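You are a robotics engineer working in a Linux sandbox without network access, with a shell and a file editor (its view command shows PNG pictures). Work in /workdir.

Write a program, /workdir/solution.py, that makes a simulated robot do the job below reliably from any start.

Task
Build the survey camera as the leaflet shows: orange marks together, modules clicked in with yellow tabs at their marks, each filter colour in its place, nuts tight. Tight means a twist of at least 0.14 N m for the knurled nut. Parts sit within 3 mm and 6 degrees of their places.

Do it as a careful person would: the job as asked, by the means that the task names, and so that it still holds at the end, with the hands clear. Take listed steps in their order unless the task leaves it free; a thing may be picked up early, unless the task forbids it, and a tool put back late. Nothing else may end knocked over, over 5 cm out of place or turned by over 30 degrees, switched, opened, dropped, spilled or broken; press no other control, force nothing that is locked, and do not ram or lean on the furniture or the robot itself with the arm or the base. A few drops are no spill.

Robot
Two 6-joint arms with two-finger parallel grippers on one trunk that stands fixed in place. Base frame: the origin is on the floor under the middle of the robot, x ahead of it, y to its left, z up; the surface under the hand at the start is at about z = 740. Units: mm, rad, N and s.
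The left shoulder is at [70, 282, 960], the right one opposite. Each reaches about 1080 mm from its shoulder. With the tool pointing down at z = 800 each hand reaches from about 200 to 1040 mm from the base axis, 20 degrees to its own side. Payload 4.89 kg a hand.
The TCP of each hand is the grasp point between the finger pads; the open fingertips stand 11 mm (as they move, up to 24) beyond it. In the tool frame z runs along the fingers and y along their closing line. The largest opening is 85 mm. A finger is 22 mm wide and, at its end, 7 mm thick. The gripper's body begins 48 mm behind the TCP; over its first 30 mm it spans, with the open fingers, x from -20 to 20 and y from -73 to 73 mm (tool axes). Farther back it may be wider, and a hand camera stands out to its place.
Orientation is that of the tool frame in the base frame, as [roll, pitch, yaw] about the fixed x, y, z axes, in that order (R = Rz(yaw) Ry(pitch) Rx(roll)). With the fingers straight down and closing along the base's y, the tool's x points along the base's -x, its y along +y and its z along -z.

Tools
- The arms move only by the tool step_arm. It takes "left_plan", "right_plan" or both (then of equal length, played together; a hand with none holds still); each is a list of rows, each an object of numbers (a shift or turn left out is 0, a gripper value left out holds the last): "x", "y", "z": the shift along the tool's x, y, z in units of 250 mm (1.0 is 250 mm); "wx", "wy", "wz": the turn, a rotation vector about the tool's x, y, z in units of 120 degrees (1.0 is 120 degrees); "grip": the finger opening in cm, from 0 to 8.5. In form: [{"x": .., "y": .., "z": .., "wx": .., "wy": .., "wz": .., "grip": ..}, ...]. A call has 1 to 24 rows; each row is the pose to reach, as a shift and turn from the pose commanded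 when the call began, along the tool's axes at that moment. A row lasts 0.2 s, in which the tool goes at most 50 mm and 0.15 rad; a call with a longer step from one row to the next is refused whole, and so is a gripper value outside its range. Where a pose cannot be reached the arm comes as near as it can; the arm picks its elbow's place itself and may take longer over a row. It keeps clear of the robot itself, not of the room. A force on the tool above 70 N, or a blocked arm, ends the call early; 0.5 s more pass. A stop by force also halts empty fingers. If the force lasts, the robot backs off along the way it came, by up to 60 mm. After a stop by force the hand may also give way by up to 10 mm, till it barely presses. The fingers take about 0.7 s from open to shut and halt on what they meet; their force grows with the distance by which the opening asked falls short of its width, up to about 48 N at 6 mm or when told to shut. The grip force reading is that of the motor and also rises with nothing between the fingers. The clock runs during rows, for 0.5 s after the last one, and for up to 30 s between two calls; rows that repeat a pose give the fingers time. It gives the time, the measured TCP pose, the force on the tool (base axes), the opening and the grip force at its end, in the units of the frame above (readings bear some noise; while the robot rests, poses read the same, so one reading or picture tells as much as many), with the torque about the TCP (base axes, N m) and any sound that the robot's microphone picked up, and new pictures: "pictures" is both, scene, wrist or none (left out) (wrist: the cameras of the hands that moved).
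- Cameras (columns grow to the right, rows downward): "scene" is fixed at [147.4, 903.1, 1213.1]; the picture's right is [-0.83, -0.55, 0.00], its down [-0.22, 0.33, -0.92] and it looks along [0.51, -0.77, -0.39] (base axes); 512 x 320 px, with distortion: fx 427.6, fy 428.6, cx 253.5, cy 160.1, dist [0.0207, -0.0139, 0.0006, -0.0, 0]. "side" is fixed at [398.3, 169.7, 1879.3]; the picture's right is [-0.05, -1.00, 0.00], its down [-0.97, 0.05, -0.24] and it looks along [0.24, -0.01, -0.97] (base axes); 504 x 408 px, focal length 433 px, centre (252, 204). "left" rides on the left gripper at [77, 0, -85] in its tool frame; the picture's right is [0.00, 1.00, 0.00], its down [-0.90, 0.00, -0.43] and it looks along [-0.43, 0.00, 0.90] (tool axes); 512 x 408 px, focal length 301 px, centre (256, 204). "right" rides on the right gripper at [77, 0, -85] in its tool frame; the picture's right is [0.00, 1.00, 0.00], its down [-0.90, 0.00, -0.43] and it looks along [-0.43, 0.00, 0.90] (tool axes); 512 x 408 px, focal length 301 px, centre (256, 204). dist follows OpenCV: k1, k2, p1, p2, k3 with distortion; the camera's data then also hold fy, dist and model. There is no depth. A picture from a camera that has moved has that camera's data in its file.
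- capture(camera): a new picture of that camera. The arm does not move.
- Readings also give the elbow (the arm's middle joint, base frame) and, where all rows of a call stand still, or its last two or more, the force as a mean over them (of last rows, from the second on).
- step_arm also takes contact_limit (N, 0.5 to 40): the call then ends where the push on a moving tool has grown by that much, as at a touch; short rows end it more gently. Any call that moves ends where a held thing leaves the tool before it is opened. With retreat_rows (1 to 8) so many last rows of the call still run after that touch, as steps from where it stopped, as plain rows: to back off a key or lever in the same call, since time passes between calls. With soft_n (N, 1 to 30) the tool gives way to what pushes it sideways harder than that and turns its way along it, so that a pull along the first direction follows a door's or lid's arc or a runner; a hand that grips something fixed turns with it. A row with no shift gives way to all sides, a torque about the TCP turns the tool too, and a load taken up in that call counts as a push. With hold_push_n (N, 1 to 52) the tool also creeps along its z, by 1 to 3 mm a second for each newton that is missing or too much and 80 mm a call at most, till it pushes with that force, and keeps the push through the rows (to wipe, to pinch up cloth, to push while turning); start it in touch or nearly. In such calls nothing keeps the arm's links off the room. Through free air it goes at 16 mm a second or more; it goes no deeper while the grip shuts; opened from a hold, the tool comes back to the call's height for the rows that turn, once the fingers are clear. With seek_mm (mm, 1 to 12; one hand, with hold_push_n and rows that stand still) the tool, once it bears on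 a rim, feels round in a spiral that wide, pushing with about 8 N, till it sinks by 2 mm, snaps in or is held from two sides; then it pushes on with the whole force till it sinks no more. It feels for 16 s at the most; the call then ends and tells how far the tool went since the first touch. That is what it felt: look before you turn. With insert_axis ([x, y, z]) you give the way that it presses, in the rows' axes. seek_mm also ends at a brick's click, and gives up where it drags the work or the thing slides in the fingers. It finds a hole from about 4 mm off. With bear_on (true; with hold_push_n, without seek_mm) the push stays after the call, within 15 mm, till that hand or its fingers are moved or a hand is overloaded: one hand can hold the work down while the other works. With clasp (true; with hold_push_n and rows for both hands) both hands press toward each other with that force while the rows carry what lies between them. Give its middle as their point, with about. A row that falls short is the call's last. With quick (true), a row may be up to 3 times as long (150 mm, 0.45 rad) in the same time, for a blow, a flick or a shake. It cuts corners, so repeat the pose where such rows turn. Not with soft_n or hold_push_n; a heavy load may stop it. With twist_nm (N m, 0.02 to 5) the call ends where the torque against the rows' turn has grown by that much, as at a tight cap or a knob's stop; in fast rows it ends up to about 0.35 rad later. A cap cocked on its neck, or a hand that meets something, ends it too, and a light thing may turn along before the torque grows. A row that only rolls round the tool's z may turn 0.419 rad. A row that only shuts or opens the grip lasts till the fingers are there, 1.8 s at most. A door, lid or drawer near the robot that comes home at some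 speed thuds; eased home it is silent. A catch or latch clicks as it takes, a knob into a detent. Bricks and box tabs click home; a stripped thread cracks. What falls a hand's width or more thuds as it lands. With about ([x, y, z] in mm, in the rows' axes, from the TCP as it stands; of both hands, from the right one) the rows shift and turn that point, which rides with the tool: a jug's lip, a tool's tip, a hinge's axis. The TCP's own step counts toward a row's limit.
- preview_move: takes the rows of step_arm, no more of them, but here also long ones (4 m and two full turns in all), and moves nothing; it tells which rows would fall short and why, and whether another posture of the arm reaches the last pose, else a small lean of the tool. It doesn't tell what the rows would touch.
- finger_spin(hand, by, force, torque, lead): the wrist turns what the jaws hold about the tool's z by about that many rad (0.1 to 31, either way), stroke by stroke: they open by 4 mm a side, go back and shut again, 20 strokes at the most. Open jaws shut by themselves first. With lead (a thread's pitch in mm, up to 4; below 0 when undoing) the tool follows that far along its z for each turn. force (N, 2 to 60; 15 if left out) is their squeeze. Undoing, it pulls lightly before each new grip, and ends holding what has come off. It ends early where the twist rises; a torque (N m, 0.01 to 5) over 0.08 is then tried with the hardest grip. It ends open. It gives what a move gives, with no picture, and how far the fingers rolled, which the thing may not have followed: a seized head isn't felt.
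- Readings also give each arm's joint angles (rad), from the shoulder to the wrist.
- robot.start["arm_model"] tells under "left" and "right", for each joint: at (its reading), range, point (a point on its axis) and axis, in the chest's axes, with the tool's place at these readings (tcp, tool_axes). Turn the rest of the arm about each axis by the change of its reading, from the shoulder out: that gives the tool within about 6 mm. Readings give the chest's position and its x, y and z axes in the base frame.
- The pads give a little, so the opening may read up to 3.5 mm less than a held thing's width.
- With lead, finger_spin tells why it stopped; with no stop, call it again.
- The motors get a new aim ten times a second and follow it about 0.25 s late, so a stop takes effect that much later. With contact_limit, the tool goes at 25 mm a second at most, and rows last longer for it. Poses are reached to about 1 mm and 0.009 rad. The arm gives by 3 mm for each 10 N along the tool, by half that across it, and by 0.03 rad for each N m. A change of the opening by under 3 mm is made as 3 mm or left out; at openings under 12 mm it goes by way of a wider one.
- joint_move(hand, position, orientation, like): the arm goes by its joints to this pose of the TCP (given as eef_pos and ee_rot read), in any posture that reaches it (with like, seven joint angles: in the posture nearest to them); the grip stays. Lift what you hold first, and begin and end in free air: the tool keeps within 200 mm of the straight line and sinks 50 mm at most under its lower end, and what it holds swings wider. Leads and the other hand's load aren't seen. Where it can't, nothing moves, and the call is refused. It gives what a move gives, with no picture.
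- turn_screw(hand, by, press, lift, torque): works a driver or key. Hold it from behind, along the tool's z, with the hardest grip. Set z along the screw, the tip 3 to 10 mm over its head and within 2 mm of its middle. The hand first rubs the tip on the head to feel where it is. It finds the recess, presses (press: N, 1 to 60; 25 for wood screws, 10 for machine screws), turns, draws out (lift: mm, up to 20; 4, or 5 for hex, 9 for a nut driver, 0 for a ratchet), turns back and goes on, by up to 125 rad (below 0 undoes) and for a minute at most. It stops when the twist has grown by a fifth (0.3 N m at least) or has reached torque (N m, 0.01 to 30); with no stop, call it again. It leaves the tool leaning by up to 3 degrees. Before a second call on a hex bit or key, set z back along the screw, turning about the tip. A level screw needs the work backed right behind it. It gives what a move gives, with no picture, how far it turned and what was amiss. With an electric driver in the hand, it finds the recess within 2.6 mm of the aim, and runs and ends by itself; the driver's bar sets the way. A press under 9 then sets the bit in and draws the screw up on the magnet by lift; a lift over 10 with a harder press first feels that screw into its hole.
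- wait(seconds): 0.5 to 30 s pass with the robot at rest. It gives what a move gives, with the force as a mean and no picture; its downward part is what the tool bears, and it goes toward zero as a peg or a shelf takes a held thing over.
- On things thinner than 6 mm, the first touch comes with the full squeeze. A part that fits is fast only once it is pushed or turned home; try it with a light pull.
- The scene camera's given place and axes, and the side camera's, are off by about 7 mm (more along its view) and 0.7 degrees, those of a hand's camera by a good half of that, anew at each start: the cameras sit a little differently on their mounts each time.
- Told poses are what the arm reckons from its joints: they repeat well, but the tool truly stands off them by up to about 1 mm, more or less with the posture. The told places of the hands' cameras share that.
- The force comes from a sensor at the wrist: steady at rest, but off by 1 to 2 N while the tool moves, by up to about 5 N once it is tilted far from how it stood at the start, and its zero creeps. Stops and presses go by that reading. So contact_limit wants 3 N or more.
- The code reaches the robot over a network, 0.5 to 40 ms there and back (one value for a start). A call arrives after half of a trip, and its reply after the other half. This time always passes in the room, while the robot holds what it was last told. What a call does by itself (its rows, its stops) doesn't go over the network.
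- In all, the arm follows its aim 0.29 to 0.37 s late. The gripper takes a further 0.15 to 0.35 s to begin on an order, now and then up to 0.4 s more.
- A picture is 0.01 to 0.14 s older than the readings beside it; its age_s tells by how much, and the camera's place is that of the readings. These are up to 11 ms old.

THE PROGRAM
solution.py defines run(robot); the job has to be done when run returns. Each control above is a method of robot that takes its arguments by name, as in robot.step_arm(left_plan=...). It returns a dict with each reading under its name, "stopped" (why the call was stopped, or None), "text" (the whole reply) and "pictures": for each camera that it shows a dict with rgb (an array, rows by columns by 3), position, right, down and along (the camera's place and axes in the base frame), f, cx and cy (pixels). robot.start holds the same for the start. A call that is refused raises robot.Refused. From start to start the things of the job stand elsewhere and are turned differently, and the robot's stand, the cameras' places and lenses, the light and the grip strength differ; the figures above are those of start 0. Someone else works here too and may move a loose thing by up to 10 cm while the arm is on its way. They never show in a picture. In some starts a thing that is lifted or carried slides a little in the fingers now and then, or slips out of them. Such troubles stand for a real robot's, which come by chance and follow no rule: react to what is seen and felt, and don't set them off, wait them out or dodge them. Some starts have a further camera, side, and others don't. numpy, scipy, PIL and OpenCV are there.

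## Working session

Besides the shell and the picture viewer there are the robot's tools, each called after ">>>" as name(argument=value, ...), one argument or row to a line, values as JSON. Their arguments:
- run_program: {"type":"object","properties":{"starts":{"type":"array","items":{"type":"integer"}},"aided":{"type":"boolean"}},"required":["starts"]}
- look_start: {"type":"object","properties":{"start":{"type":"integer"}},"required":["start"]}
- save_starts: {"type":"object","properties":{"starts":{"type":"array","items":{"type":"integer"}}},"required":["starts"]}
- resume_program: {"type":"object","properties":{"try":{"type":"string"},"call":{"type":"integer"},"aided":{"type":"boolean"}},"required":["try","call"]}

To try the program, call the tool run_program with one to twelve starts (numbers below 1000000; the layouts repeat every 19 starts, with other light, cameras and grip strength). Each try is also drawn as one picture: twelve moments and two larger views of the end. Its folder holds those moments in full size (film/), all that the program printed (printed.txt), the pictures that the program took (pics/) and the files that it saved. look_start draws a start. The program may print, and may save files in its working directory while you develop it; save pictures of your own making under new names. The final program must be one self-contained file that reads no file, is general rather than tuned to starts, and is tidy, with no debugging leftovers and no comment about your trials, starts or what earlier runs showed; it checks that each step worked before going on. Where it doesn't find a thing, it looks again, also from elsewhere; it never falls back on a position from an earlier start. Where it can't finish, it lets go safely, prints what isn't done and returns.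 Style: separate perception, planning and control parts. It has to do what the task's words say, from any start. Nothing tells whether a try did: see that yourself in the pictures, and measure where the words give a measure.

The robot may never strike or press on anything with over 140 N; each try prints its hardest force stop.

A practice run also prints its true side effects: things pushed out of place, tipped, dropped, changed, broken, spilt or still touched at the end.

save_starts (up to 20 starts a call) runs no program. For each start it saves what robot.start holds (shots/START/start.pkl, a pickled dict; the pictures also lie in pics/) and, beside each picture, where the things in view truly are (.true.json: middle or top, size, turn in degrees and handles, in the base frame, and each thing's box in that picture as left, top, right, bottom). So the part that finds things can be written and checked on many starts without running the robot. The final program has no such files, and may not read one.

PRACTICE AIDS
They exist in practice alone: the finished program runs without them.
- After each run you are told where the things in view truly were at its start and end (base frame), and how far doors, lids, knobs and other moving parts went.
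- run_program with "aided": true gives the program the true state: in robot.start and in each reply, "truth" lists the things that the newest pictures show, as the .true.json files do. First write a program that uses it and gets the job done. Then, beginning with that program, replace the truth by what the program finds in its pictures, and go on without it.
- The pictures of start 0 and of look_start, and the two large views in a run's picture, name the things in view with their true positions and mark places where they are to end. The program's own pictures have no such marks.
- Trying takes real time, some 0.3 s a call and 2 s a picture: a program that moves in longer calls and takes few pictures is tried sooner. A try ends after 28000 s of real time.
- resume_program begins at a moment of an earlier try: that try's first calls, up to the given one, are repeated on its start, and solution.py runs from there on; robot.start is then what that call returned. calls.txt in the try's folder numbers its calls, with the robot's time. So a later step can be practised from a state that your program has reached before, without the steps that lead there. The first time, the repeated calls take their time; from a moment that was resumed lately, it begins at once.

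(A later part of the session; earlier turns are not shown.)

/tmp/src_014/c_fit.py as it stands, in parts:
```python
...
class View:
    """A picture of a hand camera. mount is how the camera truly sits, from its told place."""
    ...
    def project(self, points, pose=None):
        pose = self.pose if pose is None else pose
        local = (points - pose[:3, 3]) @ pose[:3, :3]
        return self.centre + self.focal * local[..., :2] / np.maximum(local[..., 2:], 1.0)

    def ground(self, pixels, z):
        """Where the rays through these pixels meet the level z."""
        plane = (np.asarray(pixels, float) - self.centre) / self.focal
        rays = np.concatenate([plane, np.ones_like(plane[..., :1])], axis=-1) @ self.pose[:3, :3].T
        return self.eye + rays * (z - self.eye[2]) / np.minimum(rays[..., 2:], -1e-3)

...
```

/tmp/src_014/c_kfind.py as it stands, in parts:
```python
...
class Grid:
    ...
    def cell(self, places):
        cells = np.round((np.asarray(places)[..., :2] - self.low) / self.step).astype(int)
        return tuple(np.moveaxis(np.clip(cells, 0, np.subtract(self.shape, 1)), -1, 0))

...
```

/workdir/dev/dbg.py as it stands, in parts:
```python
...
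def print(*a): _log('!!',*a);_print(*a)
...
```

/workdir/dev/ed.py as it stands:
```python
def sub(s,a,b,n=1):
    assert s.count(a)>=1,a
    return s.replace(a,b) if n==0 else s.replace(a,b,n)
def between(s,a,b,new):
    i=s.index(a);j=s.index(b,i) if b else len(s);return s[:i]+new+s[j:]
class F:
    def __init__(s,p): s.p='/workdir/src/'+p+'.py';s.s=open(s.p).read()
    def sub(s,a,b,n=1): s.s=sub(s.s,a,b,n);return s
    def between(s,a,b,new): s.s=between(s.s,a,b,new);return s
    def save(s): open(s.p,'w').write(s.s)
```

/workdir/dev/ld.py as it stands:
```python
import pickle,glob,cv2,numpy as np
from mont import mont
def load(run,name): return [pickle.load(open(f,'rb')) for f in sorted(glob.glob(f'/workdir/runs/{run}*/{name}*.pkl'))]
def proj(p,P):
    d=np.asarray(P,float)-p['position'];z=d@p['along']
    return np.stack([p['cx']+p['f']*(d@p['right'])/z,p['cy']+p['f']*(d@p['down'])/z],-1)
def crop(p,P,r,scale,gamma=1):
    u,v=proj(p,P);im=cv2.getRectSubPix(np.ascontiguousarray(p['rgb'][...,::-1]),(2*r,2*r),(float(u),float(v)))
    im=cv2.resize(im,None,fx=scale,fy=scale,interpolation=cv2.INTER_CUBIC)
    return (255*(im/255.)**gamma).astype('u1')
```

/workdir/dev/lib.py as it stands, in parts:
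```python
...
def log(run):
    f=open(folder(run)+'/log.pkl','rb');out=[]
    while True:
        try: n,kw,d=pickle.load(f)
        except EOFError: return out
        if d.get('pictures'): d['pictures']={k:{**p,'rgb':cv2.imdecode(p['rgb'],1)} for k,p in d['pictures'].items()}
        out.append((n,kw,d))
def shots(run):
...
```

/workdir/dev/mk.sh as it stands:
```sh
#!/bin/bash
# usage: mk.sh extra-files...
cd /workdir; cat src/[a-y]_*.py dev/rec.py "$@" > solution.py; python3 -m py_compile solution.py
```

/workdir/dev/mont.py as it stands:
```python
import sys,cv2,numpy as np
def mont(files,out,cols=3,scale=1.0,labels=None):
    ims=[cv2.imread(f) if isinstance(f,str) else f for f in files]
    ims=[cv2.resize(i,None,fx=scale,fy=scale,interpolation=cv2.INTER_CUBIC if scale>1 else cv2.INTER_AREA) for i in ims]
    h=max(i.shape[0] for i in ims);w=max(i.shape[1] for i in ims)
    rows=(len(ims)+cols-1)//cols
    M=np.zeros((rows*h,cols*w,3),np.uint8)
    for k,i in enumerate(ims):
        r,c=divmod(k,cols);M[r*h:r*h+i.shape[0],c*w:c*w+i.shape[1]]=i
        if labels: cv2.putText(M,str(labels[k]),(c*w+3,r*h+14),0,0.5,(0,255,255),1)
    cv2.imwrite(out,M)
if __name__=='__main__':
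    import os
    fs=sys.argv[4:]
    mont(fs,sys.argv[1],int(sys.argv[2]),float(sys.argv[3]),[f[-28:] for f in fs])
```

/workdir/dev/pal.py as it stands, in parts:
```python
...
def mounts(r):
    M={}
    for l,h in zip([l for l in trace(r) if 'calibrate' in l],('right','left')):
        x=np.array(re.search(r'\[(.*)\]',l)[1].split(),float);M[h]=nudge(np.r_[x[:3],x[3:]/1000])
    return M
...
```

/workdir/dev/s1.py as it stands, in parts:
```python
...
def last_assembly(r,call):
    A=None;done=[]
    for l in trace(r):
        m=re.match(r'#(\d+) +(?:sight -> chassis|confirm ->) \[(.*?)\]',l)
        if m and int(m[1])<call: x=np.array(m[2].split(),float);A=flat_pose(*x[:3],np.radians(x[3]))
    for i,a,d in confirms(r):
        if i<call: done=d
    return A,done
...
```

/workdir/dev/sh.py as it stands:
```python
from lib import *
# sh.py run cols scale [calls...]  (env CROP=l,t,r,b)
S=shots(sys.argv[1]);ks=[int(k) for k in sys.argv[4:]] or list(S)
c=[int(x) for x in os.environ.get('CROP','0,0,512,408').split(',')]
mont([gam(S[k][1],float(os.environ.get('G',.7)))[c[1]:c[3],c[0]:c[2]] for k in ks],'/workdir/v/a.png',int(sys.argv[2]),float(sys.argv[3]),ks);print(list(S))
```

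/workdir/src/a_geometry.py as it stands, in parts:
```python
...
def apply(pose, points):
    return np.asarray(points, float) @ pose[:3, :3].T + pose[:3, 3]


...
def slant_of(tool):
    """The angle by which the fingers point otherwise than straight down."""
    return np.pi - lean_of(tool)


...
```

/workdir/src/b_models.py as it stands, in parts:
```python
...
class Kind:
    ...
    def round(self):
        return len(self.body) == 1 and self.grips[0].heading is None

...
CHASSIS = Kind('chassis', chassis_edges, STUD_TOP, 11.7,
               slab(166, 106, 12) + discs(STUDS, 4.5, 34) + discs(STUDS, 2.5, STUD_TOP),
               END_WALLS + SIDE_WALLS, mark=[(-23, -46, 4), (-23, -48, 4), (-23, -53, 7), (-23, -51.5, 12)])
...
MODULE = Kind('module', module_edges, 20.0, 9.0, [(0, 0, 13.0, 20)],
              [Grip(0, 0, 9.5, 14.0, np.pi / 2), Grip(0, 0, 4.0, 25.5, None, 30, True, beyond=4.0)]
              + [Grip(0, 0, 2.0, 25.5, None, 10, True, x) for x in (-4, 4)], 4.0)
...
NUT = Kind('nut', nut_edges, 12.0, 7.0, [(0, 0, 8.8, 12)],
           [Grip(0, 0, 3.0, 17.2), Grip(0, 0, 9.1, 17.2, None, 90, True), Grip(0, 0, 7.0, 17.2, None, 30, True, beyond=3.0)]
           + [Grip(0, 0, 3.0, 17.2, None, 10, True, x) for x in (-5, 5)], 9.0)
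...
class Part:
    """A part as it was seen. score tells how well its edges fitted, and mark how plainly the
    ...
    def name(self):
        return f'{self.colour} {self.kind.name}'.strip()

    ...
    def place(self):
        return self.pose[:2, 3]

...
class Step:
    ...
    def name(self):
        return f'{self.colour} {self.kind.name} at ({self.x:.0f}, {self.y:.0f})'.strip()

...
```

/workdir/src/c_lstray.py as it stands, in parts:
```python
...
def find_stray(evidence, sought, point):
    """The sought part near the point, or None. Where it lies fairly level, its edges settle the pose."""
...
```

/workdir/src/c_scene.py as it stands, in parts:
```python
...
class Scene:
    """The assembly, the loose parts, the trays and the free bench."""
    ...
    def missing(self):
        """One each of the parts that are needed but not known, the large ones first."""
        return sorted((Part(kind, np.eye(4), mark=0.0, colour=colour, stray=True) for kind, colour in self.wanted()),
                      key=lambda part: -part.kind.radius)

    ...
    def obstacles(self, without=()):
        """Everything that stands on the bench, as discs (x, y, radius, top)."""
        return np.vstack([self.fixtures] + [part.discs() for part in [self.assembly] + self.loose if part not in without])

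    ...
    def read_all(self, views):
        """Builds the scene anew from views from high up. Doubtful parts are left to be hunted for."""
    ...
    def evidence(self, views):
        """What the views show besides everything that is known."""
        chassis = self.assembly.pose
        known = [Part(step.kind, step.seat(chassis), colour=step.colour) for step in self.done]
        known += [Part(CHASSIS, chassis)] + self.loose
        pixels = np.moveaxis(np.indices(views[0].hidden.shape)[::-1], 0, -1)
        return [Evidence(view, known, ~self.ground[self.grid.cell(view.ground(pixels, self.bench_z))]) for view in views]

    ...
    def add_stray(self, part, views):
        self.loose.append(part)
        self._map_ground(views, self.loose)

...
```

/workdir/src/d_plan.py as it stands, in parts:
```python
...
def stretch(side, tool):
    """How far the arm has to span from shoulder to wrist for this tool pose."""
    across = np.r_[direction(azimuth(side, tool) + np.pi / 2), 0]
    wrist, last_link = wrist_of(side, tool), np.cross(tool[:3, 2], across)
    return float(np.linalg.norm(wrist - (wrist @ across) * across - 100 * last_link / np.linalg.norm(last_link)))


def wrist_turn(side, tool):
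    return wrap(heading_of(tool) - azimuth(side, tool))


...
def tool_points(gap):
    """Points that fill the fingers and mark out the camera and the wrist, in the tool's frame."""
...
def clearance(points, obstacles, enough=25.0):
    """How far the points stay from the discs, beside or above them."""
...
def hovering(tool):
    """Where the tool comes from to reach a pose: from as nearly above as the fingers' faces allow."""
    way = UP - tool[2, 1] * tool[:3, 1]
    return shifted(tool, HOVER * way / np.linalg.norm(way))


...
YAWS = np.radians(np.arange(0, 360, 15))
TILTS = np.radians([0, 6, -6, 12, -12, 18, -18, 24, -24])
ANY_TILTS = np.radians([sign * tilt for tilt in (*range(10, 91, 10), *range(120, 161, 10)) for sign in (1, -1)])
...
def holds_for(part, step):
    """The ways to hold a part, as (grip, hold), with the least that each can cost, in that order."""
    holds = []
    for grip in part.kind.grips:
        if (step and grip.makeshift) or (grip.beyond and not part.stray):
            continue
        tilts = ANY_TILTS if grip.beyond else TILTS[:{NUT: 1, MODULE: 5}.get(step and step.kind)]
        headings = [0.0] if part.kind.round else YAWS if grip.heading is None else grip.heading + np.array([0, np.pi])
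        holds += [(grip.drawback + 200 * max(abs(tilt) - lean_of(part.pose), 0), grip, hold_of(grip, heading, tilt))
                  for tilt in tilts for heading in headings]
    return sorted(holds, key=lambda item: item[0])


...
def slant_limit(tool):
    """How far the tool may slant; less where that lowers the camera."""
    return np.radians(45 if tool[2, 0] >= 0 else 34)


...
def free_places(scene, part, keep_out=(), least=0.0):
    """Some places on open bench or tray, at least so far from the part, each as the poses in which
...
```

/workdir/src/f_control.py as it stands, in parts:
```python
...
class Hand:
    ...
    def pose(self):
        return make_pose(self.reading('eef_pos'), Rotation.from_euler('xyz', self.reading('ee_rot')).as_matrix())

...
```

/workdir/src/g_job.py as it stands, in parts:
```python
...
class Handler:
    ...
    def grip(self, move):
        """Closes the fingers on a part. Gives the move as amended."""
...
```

```bash
cd /workdir/dev; grep -a begin ../runs/014_start36/trace.txt | cut -c1-420; cat > t11.py <<'E'
from s1 import *
r='13_27';S=shots(r);M=mounts(r);V=lambda ks:[View(S[k][1],S[k][2],M[S[k][0]]) for k in ks]
sv=V([119,121,123,125,128,130,132,134]);sc=Scene();A,done=last_assembly(r,119);sc.assembly=Part(CHASSIS,A);sc.bench_z=A[2,3];sc.read_all(sv)
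f=find_stray(sc.evidence(V([121,130,136,128])),sc.missing()[0],np.array([856,18,754.]));sc.add_stray(f,sv)
print(len(free_places(sc,f,least=30)),f.pose.round(2))
o=sc.obstacles([f])
for least,g,h in holds_for(f,None):
    t=f.pose@h
    if slant_of(t)<.8: print(round(least),g.width,np.degrees([slant_of(h),slant_of(t),slant_limit(t)]).round(),[(round(stretch(s,hovering(t))),round(np.degrees(wrist_turn(s,t)))) for s in(1,-1)],round(clearance(apply(t,tool_points(g.width+7)),o),1))
E
python3 t11.py | head -40
```

```text
#41   begin -> [('boa', 911, 141), ('cov', 870, -303), ('nut', 704, -125), ('nut', 676, 10), ('nut', 663, -46), ('blu', 939, -123), ('mod', 796, 206), ('mod', 765, 252), ('mod', 784, 158), ('pur', 698, -331), ('whi', 766, -506), ('nut', 634, -93), ('yel', 832, -142), ('mod', 789, 384), ('gre', 631, -316), ('mod', 603, 202)]
12 [[  0.75   0.49   0.45 847.02]
 [ -0.42   0.87  -0.25  17.12]
 [ -0.51  -0.     0.86 773.71]
 [  0.     0.     0.     1.  ]]
0 8.0 [ 0. 31. 45.] [(943, -9), (894, -44)] 14.0
0 8.0 [ 0. 31. 34.] [(943, 171), (894, 136)] 14.0
0 8.0 [ 6. 25. 45.] [(915, -10), (877, -45)] 14.1
0 8.0 [ 6. 37. 34.] [(972, 171), (912, 137)] 15.2
0 8.0 [ 6. 37. 45.] [(972, -9), (912, -43)] 15.2
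0 8.0 [ 6. 25. 34.] [(915, 170), (877, 135)] 14.1
0 8.0 [12. 19. 45.] [(887, -10), (860, -46)] 14.2
0 8.0 [12. 43. 34.] [(999, 171), (930, 138)] 16.5
0 8.0 [12. 43. 45.] [(999, -9), (930, -42)] 16.5
0 8.0 [12. 19. 34.] [(887, 170), (860, 134)] 14.2
0 8.0 [18. 13. 45.] [(858, -10), (844, -47)] 14.5
0 8.0 [18. 13. 34.] [(858, 170), (844, 133)] 14.5
0 8.0 [24.  7. 45.] [(829, -10), (827, -48)] 14.8
0 8.0 [24.  7. 34.] [(829, 170), (827, 132)] 14.8
20 48.0 [ 0. 31. 45.] [(971, 80), (911, 46)] 8.2
20 48.0 [ 0. 31. 34.] [(971, -100), (911, -134)] 8.2
20 48.0 [ 6. 31. 34.] [(970, 82), (887, 47)] 8.2
20 48.0 [ 6. 31. 34.] [(973, -101), (936, -135)] 8.8
20 48.0 [ 6. 31. 45.] [(973, 79), (936, 45)] 8.8
20 48.0 [ 6. 31. 45.] [(970, -98), (887, -133)] 8.2
20 48.0 [12. 33. 34.] [(968, 84), (862, 49)] 8.2
20 48.0 [12. 33. 34.] [(975, -103), (959, -136)] 9.4
20 48.0 [12. 33. 45.] [(975, 77), (959, 44)] 9.4
20 48.0 [12. 33. 45.] [(968, -96), (862, -131)] 8.2
20 48.0 [18. 35. 34.] [(965, 85), (837, 50)] 8.2
20 48.0 [18. 35. 34.] [(975, -104), (982, -137)] 9.4
20 48.0 [18. 35. 45.] [(975, 76), (982, 43)] 9.4
20 48.0 [18. 35. 45.] [(965, -95), (837, -130)] 8.2
20 48.0 [24. 38. 34.] [(961, 86), (812, 51)] 8.1
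20 48.0 [24. 38. 34.] [(974, -106), (1003, -138)] 9.3
20 48.0 [24. 38. 45.] [(974, 74), (1003, 42)] 9.3
20 48.0 [24. 38. 45.] [(961, -94), (812, -129)] 8.1
```

```bash
cd /workdir/dev; python3 - <<'E'
from ed import *
f=F('d_plan')
f.sub("TILTS = np.radians([0, 6, -6, 12, -12, 18, -18, 24, -24])","TILTS = np.radians([0] + [sign * tilt for tilt in range(6, 43, 6) for sign in (1, -1)])")
f.sub("        tilts = ANY_TILTS if grip.beyond else TILTS[:{NUT: 1, MODULE: 5}.get(step and step.kind)]\n",
"        tilts = ANY_TILTS if grip.beyond else TILTS if part.stray else TILTS[:{NUT: 1, MODULE: 5}.get(step and step.kind, 9)]\n")
f.save()
E
cat > t11.py <<'E'
from s1 import *
r='14_36';S=shots(r);M=mounts(r);V=lambda ks:[View(S[k][1],S[k][2],M[S[k][0]]) for k in ks]
sv=V([76,78,80,82,85,87,89,91]);sc=Scene();A,done=last_assembly(r,76);sc.assembly=Part(CHASSIS,A);sc.bench_z=A[2,3];sc.read_all(sv)
print([(p.name[:3],*p.place.round()) for p in sc.loose if p.kind is MODULE])
ev=sc.evidence(sv);ims=[]
for e in ev[4:6]+ev[7:]:
    u=e.view.project(np.array([603,202,750.])).astype(int);print(u);sl=np.s_[max(u[1]-60,0):max(u[1]+60,9),max(u[0]-60,0):u[0]+60]
    ims+=[gam({'rgb':e.view.rgb})[sl],cv2.cvtColor(((e.gains[2]+1)*127).astype('u1'),8)[sl]]
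c=sc.grid.cell((603,202));sl=np.s_[c[0]-60:c[0]+60,c[1]-60:c[1]+60]
ims+=[np.dstack([sc.bench[sl],sc.ground[sl],sc.tray[sl]]).astype('u1')*200]
mont(ims,'/workdir/v/a.png',7,1.6)
E
python3 t11.py
```

```text
[('mod', np.float64(766.0), np.float64(252.0)), ('mod', np.float64(795.0), np.float64(206.0)), ('mod', np.float64(789.0), np.float64(384.0)), ('mod', np.float64(784.0), np.float64(158.0)), ('mod', np.float64(604.0), np.float64(202.0))]
[266 109]
[270 -77]
[ 25 107]
```

```bash
cd /workdir/dev; python3 - <<'E'
from lib import *
L=log('14_36');T={}
for n,kw,d in L[:45]:
    for t in d.get('truth') or []:
        if 'module' in t['name']: T[tuple(t['centre'])]=1
print(list(T))
E
python3 sh.py 14_36 2 1 5 7 9 87 >/dev/null
```

```text
[(788.0, 383.0, 750.0), (794.0, 206.0, 758.0), (783.0, 158.0, 758.0), (764.0, 251.0, 758.0), (603.0, 202.0, 750.0), (583.0, 43.0, 750.0)]
```

View /workdir/v/a.png

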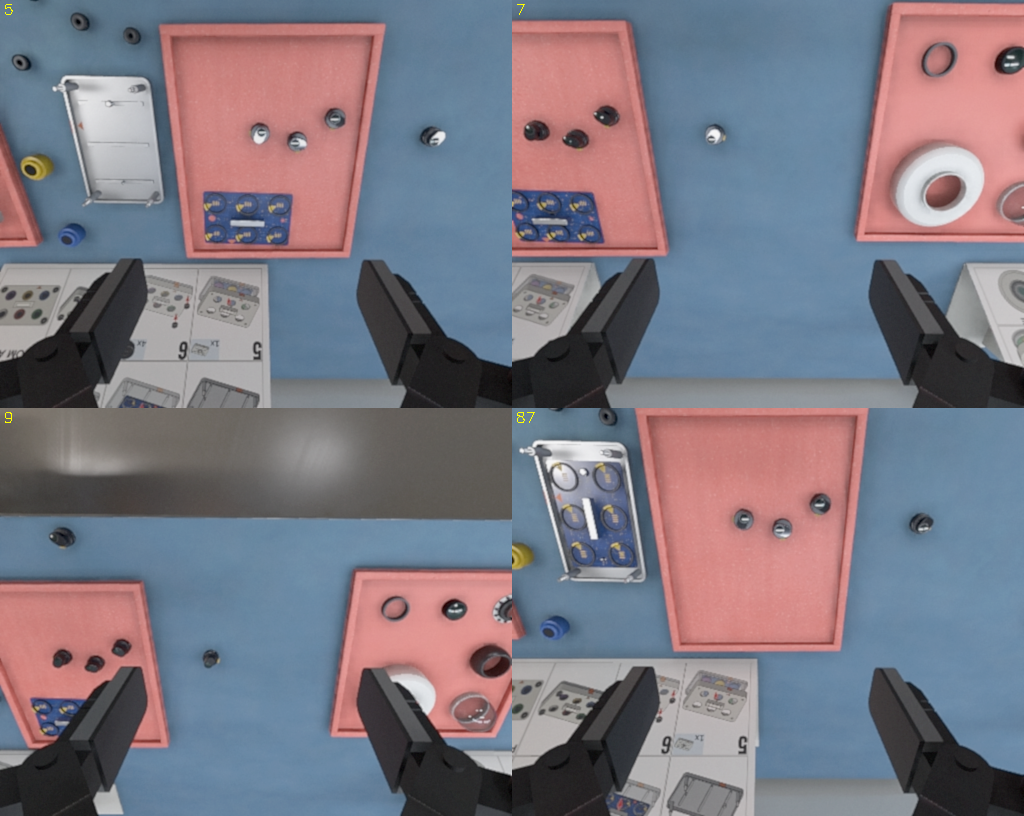

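```bash
cd /workdir; (cd dev; python3 t10.py | head -4 | cut -c1-250); dev/mk.sh dev/dbg.py dev/drop.py; python3 -m pyflakes solution.py 2>&1 | head
```

```text
13_27 17 ['board'] 12.3
[[856.0, 18.0, 754.0]]
(array([847.02,  17.12, 773.71, 150.56,  30.82]), 0.772635814889336)
 plan 0.3 (1, Grip(x=0, y=0, tips=7.0, width=8.0, heading=0.0, drawback=0.0, makeshift=False, aside=0.0, beyond=0.0), 62, array([ 826.  ,  150.  ,  748.77, -165.  ,    0.  ]), array([ 1., 30.]))
python3.13: No module named pyflakes
```

>>> run_program(
  starts=[26,33,36,38,39,40,41,42],
  aided=true,
)

```text
start 26: the program ran to its end; ended at 1032 s after 512 calls; force stops 0; side effects: none; picture: runs/016_start26/film.png
truly, at the start (base frame, mm): camera chassis middle [877.0, -41.0, 763.0], turned 180.0 degrees; sensor board middle [883.0, 274.0, 755.0], turned -94.0 degrees; filter cup middle [580.0, -205.0, 752.0], turned 64.0 degrees; filter cup middle [810.0, -443.0, 752.0], turned 19.0 degrees; filter cup middle [763.0, -367.0, 760.0], turned -169.0 degrees; filter cup middle [686.0, -443.0, 752.0], turned 40.0 degrees; filter cup middle [720.0, 2.0, 752.0], turned 55.0 degrees; filter cup middle [702.0, -296.0, 760.0], turned 98.0 degrees; camera cover middle [856.0, -275.0, 766.0], turned -88.0 degrees; sensor module middle [803.0, 369.0, 758.0], turned 39.0 degrees; sensor module middle [804.0, 321.0, 758.0], turned -79.0 degrees; sensor module middle [806.0, 204.0, 758.0], turned -60.0 degrees; sensor module middle [751.0, 366.0, 758.0], turned -35.0 degrees; sensor module middle [714.0, 268.0, 758.0], turned -174.0 degrees; sensor module middle [797.0, 98.0, 750.0], turned 129.0 degrees; knurled nut middle [665.0, 29.0, 746.0], turned 131.0 degrees
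truly, at the end (base frame, mm): 
DONE 3 [] 1031.9

start 33: the program ran to its end; ended at 1671 s after 789 calls; force stops 0; side effects: none; picture: runs/016_start33/film.png
truly, at the start (base frame, mm): camera chassis middle [938.0, 61.0, 763.0], turned -175.0 degrees; sensor board middle [966.0, 251.0, 755.0], turned 68.0 degrees; filter cup middle [705.0, -190.0, 752.0], turned -107.0 degrees; filter cup middle [705.0, -286.0, 752.0], turned 7.0 degrees; filter cup middle [741.0, 42.0, 752.0], turned 0.0 degrees; filter cup middle [817.0, -314.0, 760.0], turned 12.0 degrees; filter cup middle [921.0, -407.0, 752.0], turned 21.0 degrees; filter cup middle [722.0, -401.0, 752.0], turned -61.0 degrees; camera cover middle [910.0, -194.0, 766.0], turned 13.0 degrees; sensor module middle [864.0, 444.0, 750.0], turned -146.0 degrees; sensor module middle [837.0, 293.0, 758.0], turned 80.0 degrees; sensor module middle [823.0, 212.0, 758.0], turned 1.0 degrees; sensor module middle [788.0, 453.0, 750.0], turned 62.0 degrees; sensor module middle [695.0, 300.0, 750.0], turned 97.0 degrees; sensor module middle [760.0, 120.0, 750.0], turned 59.0 degrees; knurled nut middle [700.0, 92.0, 746.0], turned 102.0 degrees
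truly, at the end (base frame, mm): camera chassis middle [790.0, 0.0, 763.0], turned -175.0 degrees; sensor board middle [791.0, -1.0, 755.0], turned -175.0 degrees; filter cup middle [705.0, -190.0, 752.0], turned -107.0 degrees; filter cup middle [705.0, -286.0, 752.0], turned 7.0 degrees; filter cup middle [797.0, 122.0, 752.0], turned 38.0 degrees; filter cup middle [817.0, -314.0, 760.0], turned 12.0 degrees; filter cup middle [921.0, -407.0, 752.0], turned 21.0 degrees; filter cup middle [722.0, -401.0, 752.0], turned -61.0 degrees; camera cover middle [910.0, -194.0, 766.0], turned 13.0 degrees; sensor module middle [863.0, 444.0, 750.0], turned -147.0 degrees; sensor module middle [836.0, 293.0, 758.0], turned 82.0 degrees; sensor module middle [771.0, 80.0, 750.0], turned 60.0 degrees; sensor module middle [784.0, 220.0, 758.0], turned 89.0 degrees; sensor module middle [838.0, -7.0, 765.0], turned -173.0 degrees; sensor module middle [759.0, 120.0, 750.0], turned 60.0 degrees; knurled nut middle [700.0, 92.0, 746.0], turned 102.0 degrees
DONE 1 [] 1671.3

start 36: the program ran to its end; ended at 3434 s after 1486 calls; force stops 0; side effects: survey module2 is still touched; picture: runs/016_start36/film.png
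truly, at the start (base frame, mm): camera chassis middle [801.0, -30.0, 763.0], turned -1.0 degrees; sensor board middle [910.0, 141.0, 755.0], turned 88.0 degrees; filter cup middle [938.0, -123.0, 752.0], turned 113.0 degrees; filter cup middle [631.0, -316.0, 752.0], turned 106.0 degrees; filter cup middle [831.0, -142.0, 752.0], turned 5.0 degrees; filter cup middle [607.0, -221.0, 752.0], turned -62.0 degrees; filter cup middle [698.0, -330.0, 760.0], turned -91.0 degrees; filter cup middle [768.0, -505.0, 752.0], turned -42.0 degrees; camera cover middle [871.0, -303.0, 766.0], turned -87.0 degrees; sensor module middle [788.0, 383.0, 750.0], turned -128.0 degrees; sensor module middle [794.0, 206.0, 758.0], turned 164.0 degrees; sensor module middle [783.0, 158.0, 758.0], turned 68.0 degrees; sensor module middle [764.0, 251.0, 758.0], turned 147.0 degrees; sensor module middle [603.0, 202.0, 750.0], turned 144.0 degrees; sensor module middle [583.0, 43.0, 750.0], turned 91.0 degrees; knurled nut middle [633.0, -93.0, 746.0], turned -104.0 degrees
truly, at the end (base frame, mm): camera chassis middle [783.0, -49.0, 763.0], turned -1.0 degrees; sensor board middle [783.0, -49.0, 755.0], turned -1.0 degrees; filter cup middle [938.0, -123.0, 752.0], turned 113.0 degrees; filter cup middle [631.0, -316.0, 752.0], turned 106.0 degrees; filter cup middle [831.0, -142.0, 752.0], turned 5.0 degrees; filter cup middle [607.0, -221.0, 752.0], turned -62.0 degrees; filter cup middle [698.0, -331.0, 760.0], turned -91.0 degrees; filter cup middle [768.0, -505.0, 752.0], turned -42.0 degrees; camera cover middle [871.0, -303.0, 766.0], turned -87.0 degrees; sensor module middle [829.0, -25.0, 762.0], turned -14.0 degrees; sensor module middle [714.0, 178.0, 758.0], turned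 79.0 degrees; sensor module middle [451.0, -481.0, 968.0], turned -90.0 degrees; sensor module middle [783.0, -24.0, 760.0], turned 0.0 degrees; sensor module middle [615.0, 164.0, 750.0], turned 120.0 degrees; sensor module middle [737.0, -23.0, 760.0], turned -1.0 degrees; knurled nut middle [633.0, -93.0, 746.0], turned -104.0 degrees
DONE 3 [] 3433.9

start 38: the program ran to its end; ended at 1692 s after 841 calls; force stops 0; side effects: none; picture: runs/016_start38/film.png
truly, at the start (base frame, mm): camera chassis middle [784.0, 125.0, 763.0], turned 170.0 degrees; sensor board middle [816.0, 364.0, 755.0], turned 75.0 degrees; filter cup middle [572.0, 38.0, 752.0], turned -8.0 degrees; filter cup middle [775.0, -384.0, 752.0], turned 143.0 degrees; filter cup middle [563.0, -130.0, 752.0], turned 75.0 degrees; filter cup middle [803.0, -76.0, 760.0], turned 170.0 degrees; filter cup middle [558.0, 125.0, 752.0], turned -120.0 degrees; filter cup middle [891.0, 8.0, 752.0], turned -91.0 degrees; camera cover middle [770.0, -214.0, 766.0], turned -10.0 degrees; sensor module middle [666.0, 429.0, 758.0], turned 168.0 degrees; sensor module middle [703.0, 335.0, 758.0], turned -105.0 degrees; sensor module middle [703.0, 265.0, 758.0], turned -30.0 degrees; sensor module middle [695.0, 567.0, 750.0], turned 143.0 degrees; sensor module middle [550.0, 366.0, 750.0], turned 128.0 degrees; sensor module middle [609.0, 318.0, 758.0], turned 118.0 degrees; knurled nut middle [604.0, 179.0, 746.0], turned 145.0 degrees
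truly, at the end (base frame, mm): 
DONE 3 [] 1692.0

start 39: the program ran to its end; ended at 1017 s after 538 calls; force stops 0; side effects: none; picture: runs/016_start39/film.png
truly, at the start (base frame, mm): camera chassis middle [715.0, -116.0, 763.0], turned 80.0 degrees; sensor board middle [763.0, 135.0, 755.0], turned -94.0 degrees; filter cup middle [512.0, -335.0, 752.0], turned -11.0 degrees; filter cup middle [818.0, -123.0, 752.0], turned -74.0 degrees; filter cup middle [639.0, -460.0, 760.0], turned 43.0 degrees; filter cup middle [641.0, -580.0, 752.0], turned -121.0 degrees; filter cup middle [794.0, -537.0, 752.0], turned -158.0 degrees; filter cup middle [623.0, -355.0, 760.0], turned -10.0 degrees; camera cover middle [756.0, -375.0, 766.0], turned -88.0 degrees; sensor module middle [621.0, 305.0, 750.0], turned 76.0 degrees; sensor module middle [653.0, 135.0, 758.0], turned -105.0 degrees; sensor module middle [746.0, 39.0, 758.0], turned -104.0 degrees; sensor module middle [578.0, 185.0, 758.0], turned 23.0 degrees; sensor module middle [607.0, 136.0, 758.0], turned -113.0 degrees; sensor module middle [589.0, 34.0, 758.0], turned -179.0 degrees; knurled nut middle [599.0, -42.0, 746.0], turned -35.0 degrees
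truly, at the end (base frame, mm): camera chassis middle [713.0, -114.0, 763.0], turned 79.0 degrees; sensor board middle [712.0, -114.0, 755.0], turned 79.0 degrees; filter cup middle [512.0, -335.0, 752.0], turned -11.0 degrees; filter cup middle [818.0, -123.0, 752.0], turned -74.0 degrees; filter cup middle [639.0, -460.0, 760.0], turned 43.0 degrees; filter cup middle [641.0, -580.0, 752.0], turned -121.0 degrees; filter cup middle [794.0, -537.0, 752.0], turned -158.0 degrees; filter cup middle [623.0, -355.0, 760.0], turned -10.0 degrees; camera cover middle [756.0, -375.0, 766.0], turned -88.0 degrees; sensor module middle [679.0, -154.0, 760.0], turned 79.0 degrees; sensor module middle [697.0, -64.0, 760.0], turned 79.0 degrees; sensor module middle [737.0, -119.0, 760.0], turned 80.0 degrees; sensor module middle [688.0, -109.0, 760.0], turned 79.0 degrees; sensor module middle [725.0, 64.0, 760.0], turned -60.0 degrees; sensor module middle [728.0, -164.0, 760.0], turned 78.0 degrees; knurled nut middle [599.0, -42.0, 746.0], turned -35.0 degrees
DONE 6 [] 1016.5

start 40: the program ran to its end; ended at 1564 s after 735 calls; force stops 0; side effects: none; picture: runs/016_start40/film.png
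truly, at the start (base frame, mm): camera chassis middle [917.0, -21.0, 763.0], turned 88.0 degrees; sensor board middle [916.0, 228.0, 755.0], turned -93.0 degrees; filter cup middle [730.0, -16.0, 752.0], turned -59.0 degrees; filter cup middle [815.0, -332.0, 760.0], turned -68.0 degrees; filter cup middle [776.0, -431.0, 752.0], turned -34.0 degrees; filter cup middle [814.0, -260.0, 760.0], turned 71.0 degrees; filter cup middle [822.0, -15.0, 752.0], turned -97.0 degrees; filter cup middle [665.0, -254.0, 752.0], turned 50.0 degrees; camera cover middle [906.0, -275.0, 766.0], turned -88.0 degrees; sensor module middle [830.0, 316.0, 758.0], turned -25.0 degrees; sensor module middle [838.0, 232.0, 758.0], turned 19.0 degrees; sensor module middle [870.0, 131.0, 758.0], turned -14.0 degrees; sensor module middle [662.0, 266.0, 750.0], turned 69.0 degrees; sensor module middle [672.0, 179.0, 750.0], turned 81.0 degrees; sensor module middle [782.0, 152.0, 758.0], turned 31.0 degrees; knurled nut middle [645.0, 94.0, 746.0], turned -117.0 degrees
truly, at the end (base frame, mm): camera chassis middle [819.0, -42.0, 763.0], turned 88.0 degrees; sensor board middle [820.0, -42.0, 755.0], turned 88.0 degrees; filter cup middle [730.0, -16.0, 752.0], turned -59.0 degrees; filter cup middle [815.0, -332.0, 760.0], turned -68.0 degrees; filter cup middle [776.0, -431.0, 752.0], turned -34.0 degrees; filter cup middle [814.0, -260.0, 760.0], turned 71.0 degrees; filter cup middle [713.0, -87.0, 752.0], turned -97.0 degrees; filter cup middle [665.0, -254.0, 752.0], turned 50.0 degrees; camera cover middle [906.0, -275.0, 766.0], turned -88.0 degrees; sensor module middle [795.0, -41.0, 760.0], turned 88.0 degrees; sensor module middle [839.0, 89.0, 753.0], turned -108.0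 degrees; sensor module middle [793.0, -87.0, 760.0], turned 88.0 degrees; sensor module middle [845.0, -43.0, 760.0], turned 88.0 degrees; sensor module middle [843.0, -89.0, 760.0], turned 88.0 degrees; sensor module middle [796.0, 5.0, 760.0], turned 88.0 degrees; knurled nut middle [645.0, 94.0, 746.0], turned -117.0 degrees
DONE 6 [] 1564.0

start 41: the program ran to its end; ended at 1042 s after 612 calls; force stops 0; side effects: none; picture: runs/016_start41/film.png
truly, at the start (base frame, mm): camera chassis middle [818.0, 17.0, 763.0], turned -90.0 degrees; sensor board middle [841.0, 326.0, 755.0], turned -165.0 degrees; filter cup middle [609.0, -376.0, 752.0], turned -122.0 degrees; filter cup middle [787.0, -395.0, 752.0], turned 138.0 degrees; filter cup middle [731.0, -241.0, 760.0], turned 74.0 degrees; filter cup middle [921.0, -8.0, 752.0], turned 130.0 degrees; filter cup middle [599.0, -110.0, 752.0], turned -139.0 degrees; filter cup middle [620.0, -34.0, 752.0], turned 31.0 degrees; camera cover middle [856.0, -225.0, 766.0], turned -88.0 degrees; sensor module middle [736.0, 332.0, 758.0], turned -117.0 degrees; sensor module middle [743.0, 236.0, 758.0], turned 170.0 degrees; sensor module middle [733.0, 104.0, 750.0], turned -95.0 degrees; sensor module middle [667.0, 357.0, 758.0], turned 8.0 degrees; sensor module middle [660.0, 316.0, 758.0], turned -91.0 degrees; sensor module middle [617.0, 183.0, 750.0], turned -44.0 degrees; knurled nut middle [716.0, -6.0, 746.0], turned -81.0 degrees
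truly, at the end (base frame, mm): camera chassis middle [818.0, 18.0, 763.0], turned -89.0 degrees; sensor board middle [819.0, 18.0, 755.0], turned -90.0 degrees; filter cup middle [609.0, -376.0, 752.0], turned -122.0 degrees; filter cup middle [787.0, -395.0, 752.0], turned 138.0 degrees; filter cup middle [731.0, -241.0, 760.0], turned 74.0 degrees; filter cup middle [921.0, -8.0, 752.0], turned 130.0 degrees; filter cup middle [599.0, -110.0, 752.0], turned -139.0 degrees; filter cup middle [620.0, -34.0, 752.0], turned 31.0 degrees; camera cover middle [856.0, -225.0, 766.0], turned -88.0 degrees; sensor module middle [844.0, 18.0, 760.0], turned -89.0 degrees; sensor module middle [844.0, -28.0, 760.0], turned -89.0 degrees; sensor module middle [843.0, 64.0, 760.0], turned -89.0 degrees; sensor module middle [793.0, 64.0, 760.0], turned -89.0 degrees; sensor module middle [743.0, 192.0, 760.0], turned 146.0 degrees; sensor module middle [617.0, 183.0, 750.0], turned -44.0 degrees; knurled nut middle [716.0, -6.0, 746.0], turned -81.0 degrees
DONE 5 [] 1042.5

start 42: the program ran to its end; ended at 1755 s after 837 calls; force stops 0; side effects: none; picture: runs/016_start42/film.png
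truly, at the start (base frame, mm): camera chassis middle [932.0, 6.0, 763.0], turned 28.0 degrees; sensor board middle [929.0, 274.0, 755.0], turned -105.0 degrees; filter cup middle [760.0, -139.0, 760.0], turned -80.0 degrees; filter cup middle [665.0, -124.0, 752.0], turned 151.0 degrees; filter cup middle [660.0, -237.0, 752.0], turned -71.0 degrees; filter cup middle [662.0, -373.0, 752.0], turned -43.0 degrees; filter cup middle [841.0, -164.0, 760.0], turned -33.0 degrees; filter cup middle [703.0, -53.0, 752.0], turned 179.0 degrees; camera cover middle [933.0, -243.0, 766.0], turned -92.0 degrees; sensor module middle [857.0, 411.0, 758.0], turned -156.0 degrees; sensor module middle [847.0, 331.0, 758.0], turned -150.0 degrees; sensor module middle [816.0, 250.0, 758.0], turned -38.0 degrees; sensor module middle [665.0, 437.0, 750.0], turned 135.0 degrees; sensor module middle [697.0, 373.0, 750.0], turned -32.0 degrees; sensor module middle [728.0, 253.0, 758.0], turned 147.0 degrees; knurled nut middle [901.0, 131.0, 746.0], turned 105.0 degrees
truly, at the end (base frame, mm): camera chassis middle [763.0, -15.0, 763.0], turned 17.0 degrees; sensor board middle [763.0, -15.0, 755.0], turned 17.0 degrees; filter cup middle [760.0, -139.0, 760.0], turned -80.0 degrees; filter cup middle [665.0, -124.0, 752.0], turned 151.0 degrees; filter cup middle [660.0, -237.0, 752.0], turned -71.0 degrees; filter cup middle [662.0, -373.0, 752.0], turned -43.0 degrees; filter cup middle [841.0, -164.0, 760.0], turned -33.0 degrees; filter cup middle [742.0, 107.0, 752.0], turned -166.0 degrees; camera cover middle [933.0, -243.0, 766.0], turned -92.0 degrees; sensor module middle [858.0, 412.0, 758.0], turned -155.0 degrees; sensor module middle [671.0, 164.0, 750.0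], turned -106.0 degrees; sensor module middle [814.0, 252.0, 758.0], turned -33.0 degrees; sensor module middle [720.0, -5.0, 763.0], turned 57.0 degrees; sensor module middle [697.0, 373.0, 750.0], turned -32.0 degrees; sensor module middle [729.0, 253.0, 758.0], turned 148.0 degrees; knurled nut middle [901.0, 131.0, 746.0], turned 105.0 degrees
DONE 1 [] 1754.9
```

```bash
cd /workdir; ls runs | tail -30; wc -l src/*.py; for d in runs/016_start*; do echo "== $d"; grep -n '!!\|DROP\|hunt' $d/trace.txt | cut -c1-220 | tail -22; done
```

```text
011_start25
012_start20
012_start21
012_start23
012_start24
013_start20
013_start21
013_start23
013_start24
013_start26
013_start27
014_start28
014_start29
014_start30
014_start31
014_start32
014_start33
014_start34
014_start35
014_start36
014_start37
015_start29
016_start26
016_start33
016_start36
016_start38
016_start39
016_start40
016_start41
016_start42
   112 src/a_geometry.py
   380 src/b_models.py
   207 src/c_fit.py
   270 src/c_kfind.py
   134 src/c_lstray.py
   233 src/c_scene.py
   373 src/d_plan.py
   141 src/f_control.py
   377 src/g_job.py
  2227 total
== runs/016_start26
42:!! the module slipped from the fingers
44:#216-225 hunt blue filter cup -> [ 580.53 -205.1   739.96 -133.23    0.31] s0.88
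45:#225-234 hunt module -> [864.24   8.67 746.58 -64.4   20.8 ] s0.00
51:#264-273 hunt blue filter cup -> [ 580.43 -205.04  740.07 -138.92    0.57] s0.86
56:!! the module lies otherwise than planned
78:#335 DROP module rim [660. 192.] tilt 0.0
79:!! the module slipped from the fingers
81:#356-366 hunt blue filter cup -> [ 580.68 -205.11  740.22 -132.19    0.27] s0.78
86:!! the module lies otherwise than planned
89:!! the module lies otherwise than planned
91:#397-407 hunt blue filter cup -> [ 580.56 -205.15  739.96  113.86    0.37] s0.87
96:!! the module lies otherwise than planned
99:!! the module lies otherwise than planned
102:!! the module lies otherwise than planned
105:!! the module lies otherwise than planned
107:#445-454 hunt blue filter cup -> [ 580.62 -205.11  740.   -134.49    0.21] s0.86
112:!! the fingers did not close on the module
115:!! the module lies otherwise than planned
118:!! the module lies otherwise than planned
121:!! the module lies otherwise than planned
123:#495-504 hunt blue filter cup -> [ 580.32 -205.12  740.12 -127.88    0.49] s0.85
128:!! the module lies otherwise than planned
== runs/016_start33
50:#219-229 hunt board -> [ 783.3    -0.2   754.76 -167.93    0.19] s0.78
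55:#258-267 hunt yellow filter cup -> [797.63 121.24 739.88 -69.27   0.17] s0.92
68:!! the module lies otherwise than planned
72:#301 DROP module seat [830. -14.] tilt 0
73:!! the module slipped from the fingers
75:#322-332 hunt module -> [837.63  -6.41 754.21  51.6    7.13] s0.56
79:!! the fingers did not close on the module
81:#361-389 hunt module -> None
89:!! the module at (-46, 25) met something on its way down
96:!! the module at (-46, 25) met something on its way down
103:!! the module at (-46, 25) met something on its way down
110:!! the module at (-46, 25) met something on its way down
112:#490-520 hunt module -> None
120:!! the module at (-46, 25) met something on its way down
127:!! the module at (-46, 25) met something on its way down
129:#582-591 hunt yellow filter cup -> [ 797.57  121.16  740.11 -166.97    0.15] s0.86
130:#591-600 hunt module -> [826.84 211.03 747.74  -0.85   1.72] s0.88
136:#629-656 hunt module -> None
144:!! the module at (-46, 25) met something on its way down
151:!! the module at (-46, 25) met something on its way down
153:#719-728 hunt module -> [788.04 452.93 740.03  68.97   1.77] s0.79
159:#759-786 hunt module -> None
== runs/016_start36
161:#1005-1024 hunt red filter cup -> [ 606.39 -221.53  740.08  -11.07    0.22] s0.90
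162:#1024-1033 hunt module -> [828.17 -24.84 740.52  44.     1.23] s0.00
167:!! the module lies otherwise than planned
169:#1056-1065 hunt module -> [827.07 -24.99 740.75  51.81   2.13] s0.00
174:!! the module lies otherwise than planned
180:!! the module at (46, 25) met something on its way down
187:!! the module at (46, 25) met something on its way down
189:#1129-1139 hunt module -> [602.69 201.92 740.11 145.99   0.68] s0.83
195:#1170-1199 hunt red filter cup -> [ 606.34 -221.63  739.94  -92.01    0.2 ] s0.93
196:#1199-1227 hunt module -> None
202:!! the module slipped from the fingers
204:#1257-1276 hunt red filter cup -> [ 606.39 -221.64  739.88 -113.25    0.65] s0.88
205:#1276-1305 hunt module -> [827.5  -26.42 741.18  34.45   4.75] s0.00
213:!! the module at (46, 25) met something on its way down
214:!! the module slipped from the fingers
216:#1341-1351 hunt module -> [757.22 217.08 748.31 142.26   0.96] s0.93
222:#1381-1391 hunt red filter cup -> [ 606.41 -221.67  739.94 -111.88    0.06] s0.92
223:#1391-1400 hunt module -> [820.37 -27.94 750.18  50.82 113.79] s0.00
231:!! the module at (46, 25) met something on its way down
238:!! the module at (46, 25) met something on its way down
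240:#1457-1467 hunt module -> [827.86 -25.47 740.51  37.75   1.76] s0.00
248:!! the module at (46, 25) met something on its way down
== runs/016_start38
85:#318-337 hunt yellow filter cup -> [ 562.44 -129.65  740.84 -126.3     0.12] s0.95
86:#337-365 hunt module -> None
94:!! the module at (46, 25) met something on its way down
98:!! the module lies otherwise than planned
100:#408-435 hunt module -> None
105:!! the module lies otherwise than planned
111:!! the module at (46, 25) met something on its way down
112:!! the module slipped from the fingers
114:#472-499 hunt module -> None
122:!! the module at (46, 25) met something on its way down
124:#539-548 hunt module -> [609.52 320.33 749.25 106.95   5.76] s0.70
129:!! the module slipped from the fingers
131:#575-602 hunt module -> None
139:!! the module at (46, 25) met something on its way down
141:#638-648 hunt yellow filter cup -> [ 562.26 -129.68  740.82   12.55    0.23] s0.97
142:#648-658 hunt module -> [622.34 260.85 749.55  74.04   1.09] s0.88
148:#689-716 hunt module -> None
153:!! the fingers did not close on the module
155:#745-772 hunt module -> None
163:!! the module at (46, 25) met something on its way down
165:#809-836 hunt module -> None
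170:!! the module lies otherwise than planned
== runs/016_start39
13:#75-84 hunt board -> [755.45  91.78 759.34 -93.21  10.44] s0.81
14:!! step_arm was refused: row 1 steps farther than a row can; nothing moved
30:!! the module lies otherwise than planned
34:#170 DROP module assembly [ 683. -146.] tilt 0
35:!! the module slipped from the fingers
37:#191-201 hunt module -> [ 680.94 -145.42  753.85   78.82    7.76] s0.59
67:#291 DROP module assembly [735. -50.] tilt 0
68:!! the module slipped from the fingers
90:!! the module at (-46, -25) did not go in
116:!! the module lies otherwise than planned
119:!! the module lies otherwise than planned
122:!! the module lies otherwise than planned
124:#447-456 hunt blue filter cup -> [ 511.4  -334.31  740.49 -128.      0.21] s0.92
129:!! the module lies otherwise than planned
132:!! the module lies otherwise than planned
135:!! the module lies otherwise than planned
138:!! the module lies otherwise than planned
144:!! the module lies otherwise than planned
147:!! the module lies otherwise than planned
150:!! the module lies otherwise than planned
153:!! the module lies otherwise than planned
159:!! the module lies otherwise than planned
== runs/016_start40
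71:#282 DROP module assembly [767. -10.] tilt 0
72:!! the module slipped from the fingers
74:#303-312 hunt module -> [753.09   6.58 741.21 173.13   4.  ] s0.61
89:!! the module lies otherwise than planned
105:!! the fingers met something on their way down to the module
108:!! the fingers met something on their way down to the module
110:#431-440 hunt module -> [800.97 101.04 756.43  22.92  17.6 ] s0.56
116:#470-479 hunt module -> [753.03   7.27 741.34 150.13   1.74] s0.55
136:#547 DROP module assembly [813.  42.] tilt 0
137:!! the module slipped from the fingers
143:!! the module lies otherwise than planned
146:!! the module lies otherwise than planned
152:!! the module lies otherwise than planned
155:!! the module lies otherwise than planned
158:!! the fingers met something on their way down to the module
161:!! the module lies otherwise than planned
167:!! the module lies otherwise than planned
170:!! the fingers met something on their way down to the module
172:#671-680 hunt module -> [ 847.64   84.61  751.85 -115.36   83.95] s0.00
175:!! no module can be brought to its place
181:!! the module lies otherwise than planned
187:!! the module lies otherwise than planned
== runs/016_start41
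73:!! the module lies otherwise than planned
75:#300-310 hunt module -> [789.29  -0.02 753.36 167.51  12.69] s0.67
85:!! the module lies otherwise than planned
88:!! the module lies otherwise than planned
91:!! the module lies otherwise than planned
94:!! the module lies otherwise than planned
100:!! the module lies otherwise than planned
103:!! the module lies otherwise than planned
106:!! the module lies otherwise than planned
109:!! the module lies otherwise than planned
134:!! the module lies otherwise than planned
137:!! the module lies otherwise than planned
140:!! the module lies otherwise than planned
146:!! the module lies otherwise than planned
149:!! the module lies otherwise than planned
152:!! the module lies otherwise than planned
155:!! the module lies otherwise than planned
161:!! the module lies otherwise than planned
164:!! the module lies otherwise than planned
167:!! the module lies otherwise than planned
170:!! the module lies otherwise than planned
176:!! the module lies otherwise than planned
== runs/016_start42
55:#245 DROP module seat [704.   1.] tilt 0
56:!! the module slipped from the fingers
58:#266-296 hunt module -> None
66:!! the module at (-46, 25) met something on its way down
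73:!! the module at (-46, 25) met something on its way down
75:#356-385 hunt module -> None
83:!! the module at (-46, 25) met something on its way down
85:#422-451 hunt module -> None
86:#451-460 hunt nut -> [699.18  66.02 740.11  85.56   0.42] s0.95
91:!! the module lies otherwise than planned
97:!! the module at (-46, 25) met something on its way down
104:!! the module at (-46, 25) met something on its way down
106:#522-531 hunt module -> [ 845.77  332.83  748.5  -145.97    1.83] s0.87
112:#561-589 hunt module -> None
120:!! the module at (-46, 25) met something on its way down
127:!! the module at (-46, 25) met something on its way down
129:#656-683 hunt module -> None
137:!! the module at (-46, 25) met something on its way down
139:#721-731 hunt module -> [ 714.59  163.21  740.01 -102.54    1.48] s0.81
145:#761-788 hunt module -> None
153:!! the module at (-46, 25) met something on its way down
155:#825-834 hunt module -> [813.78 252.4  748.06 -32.6    0.95] s0.88
```

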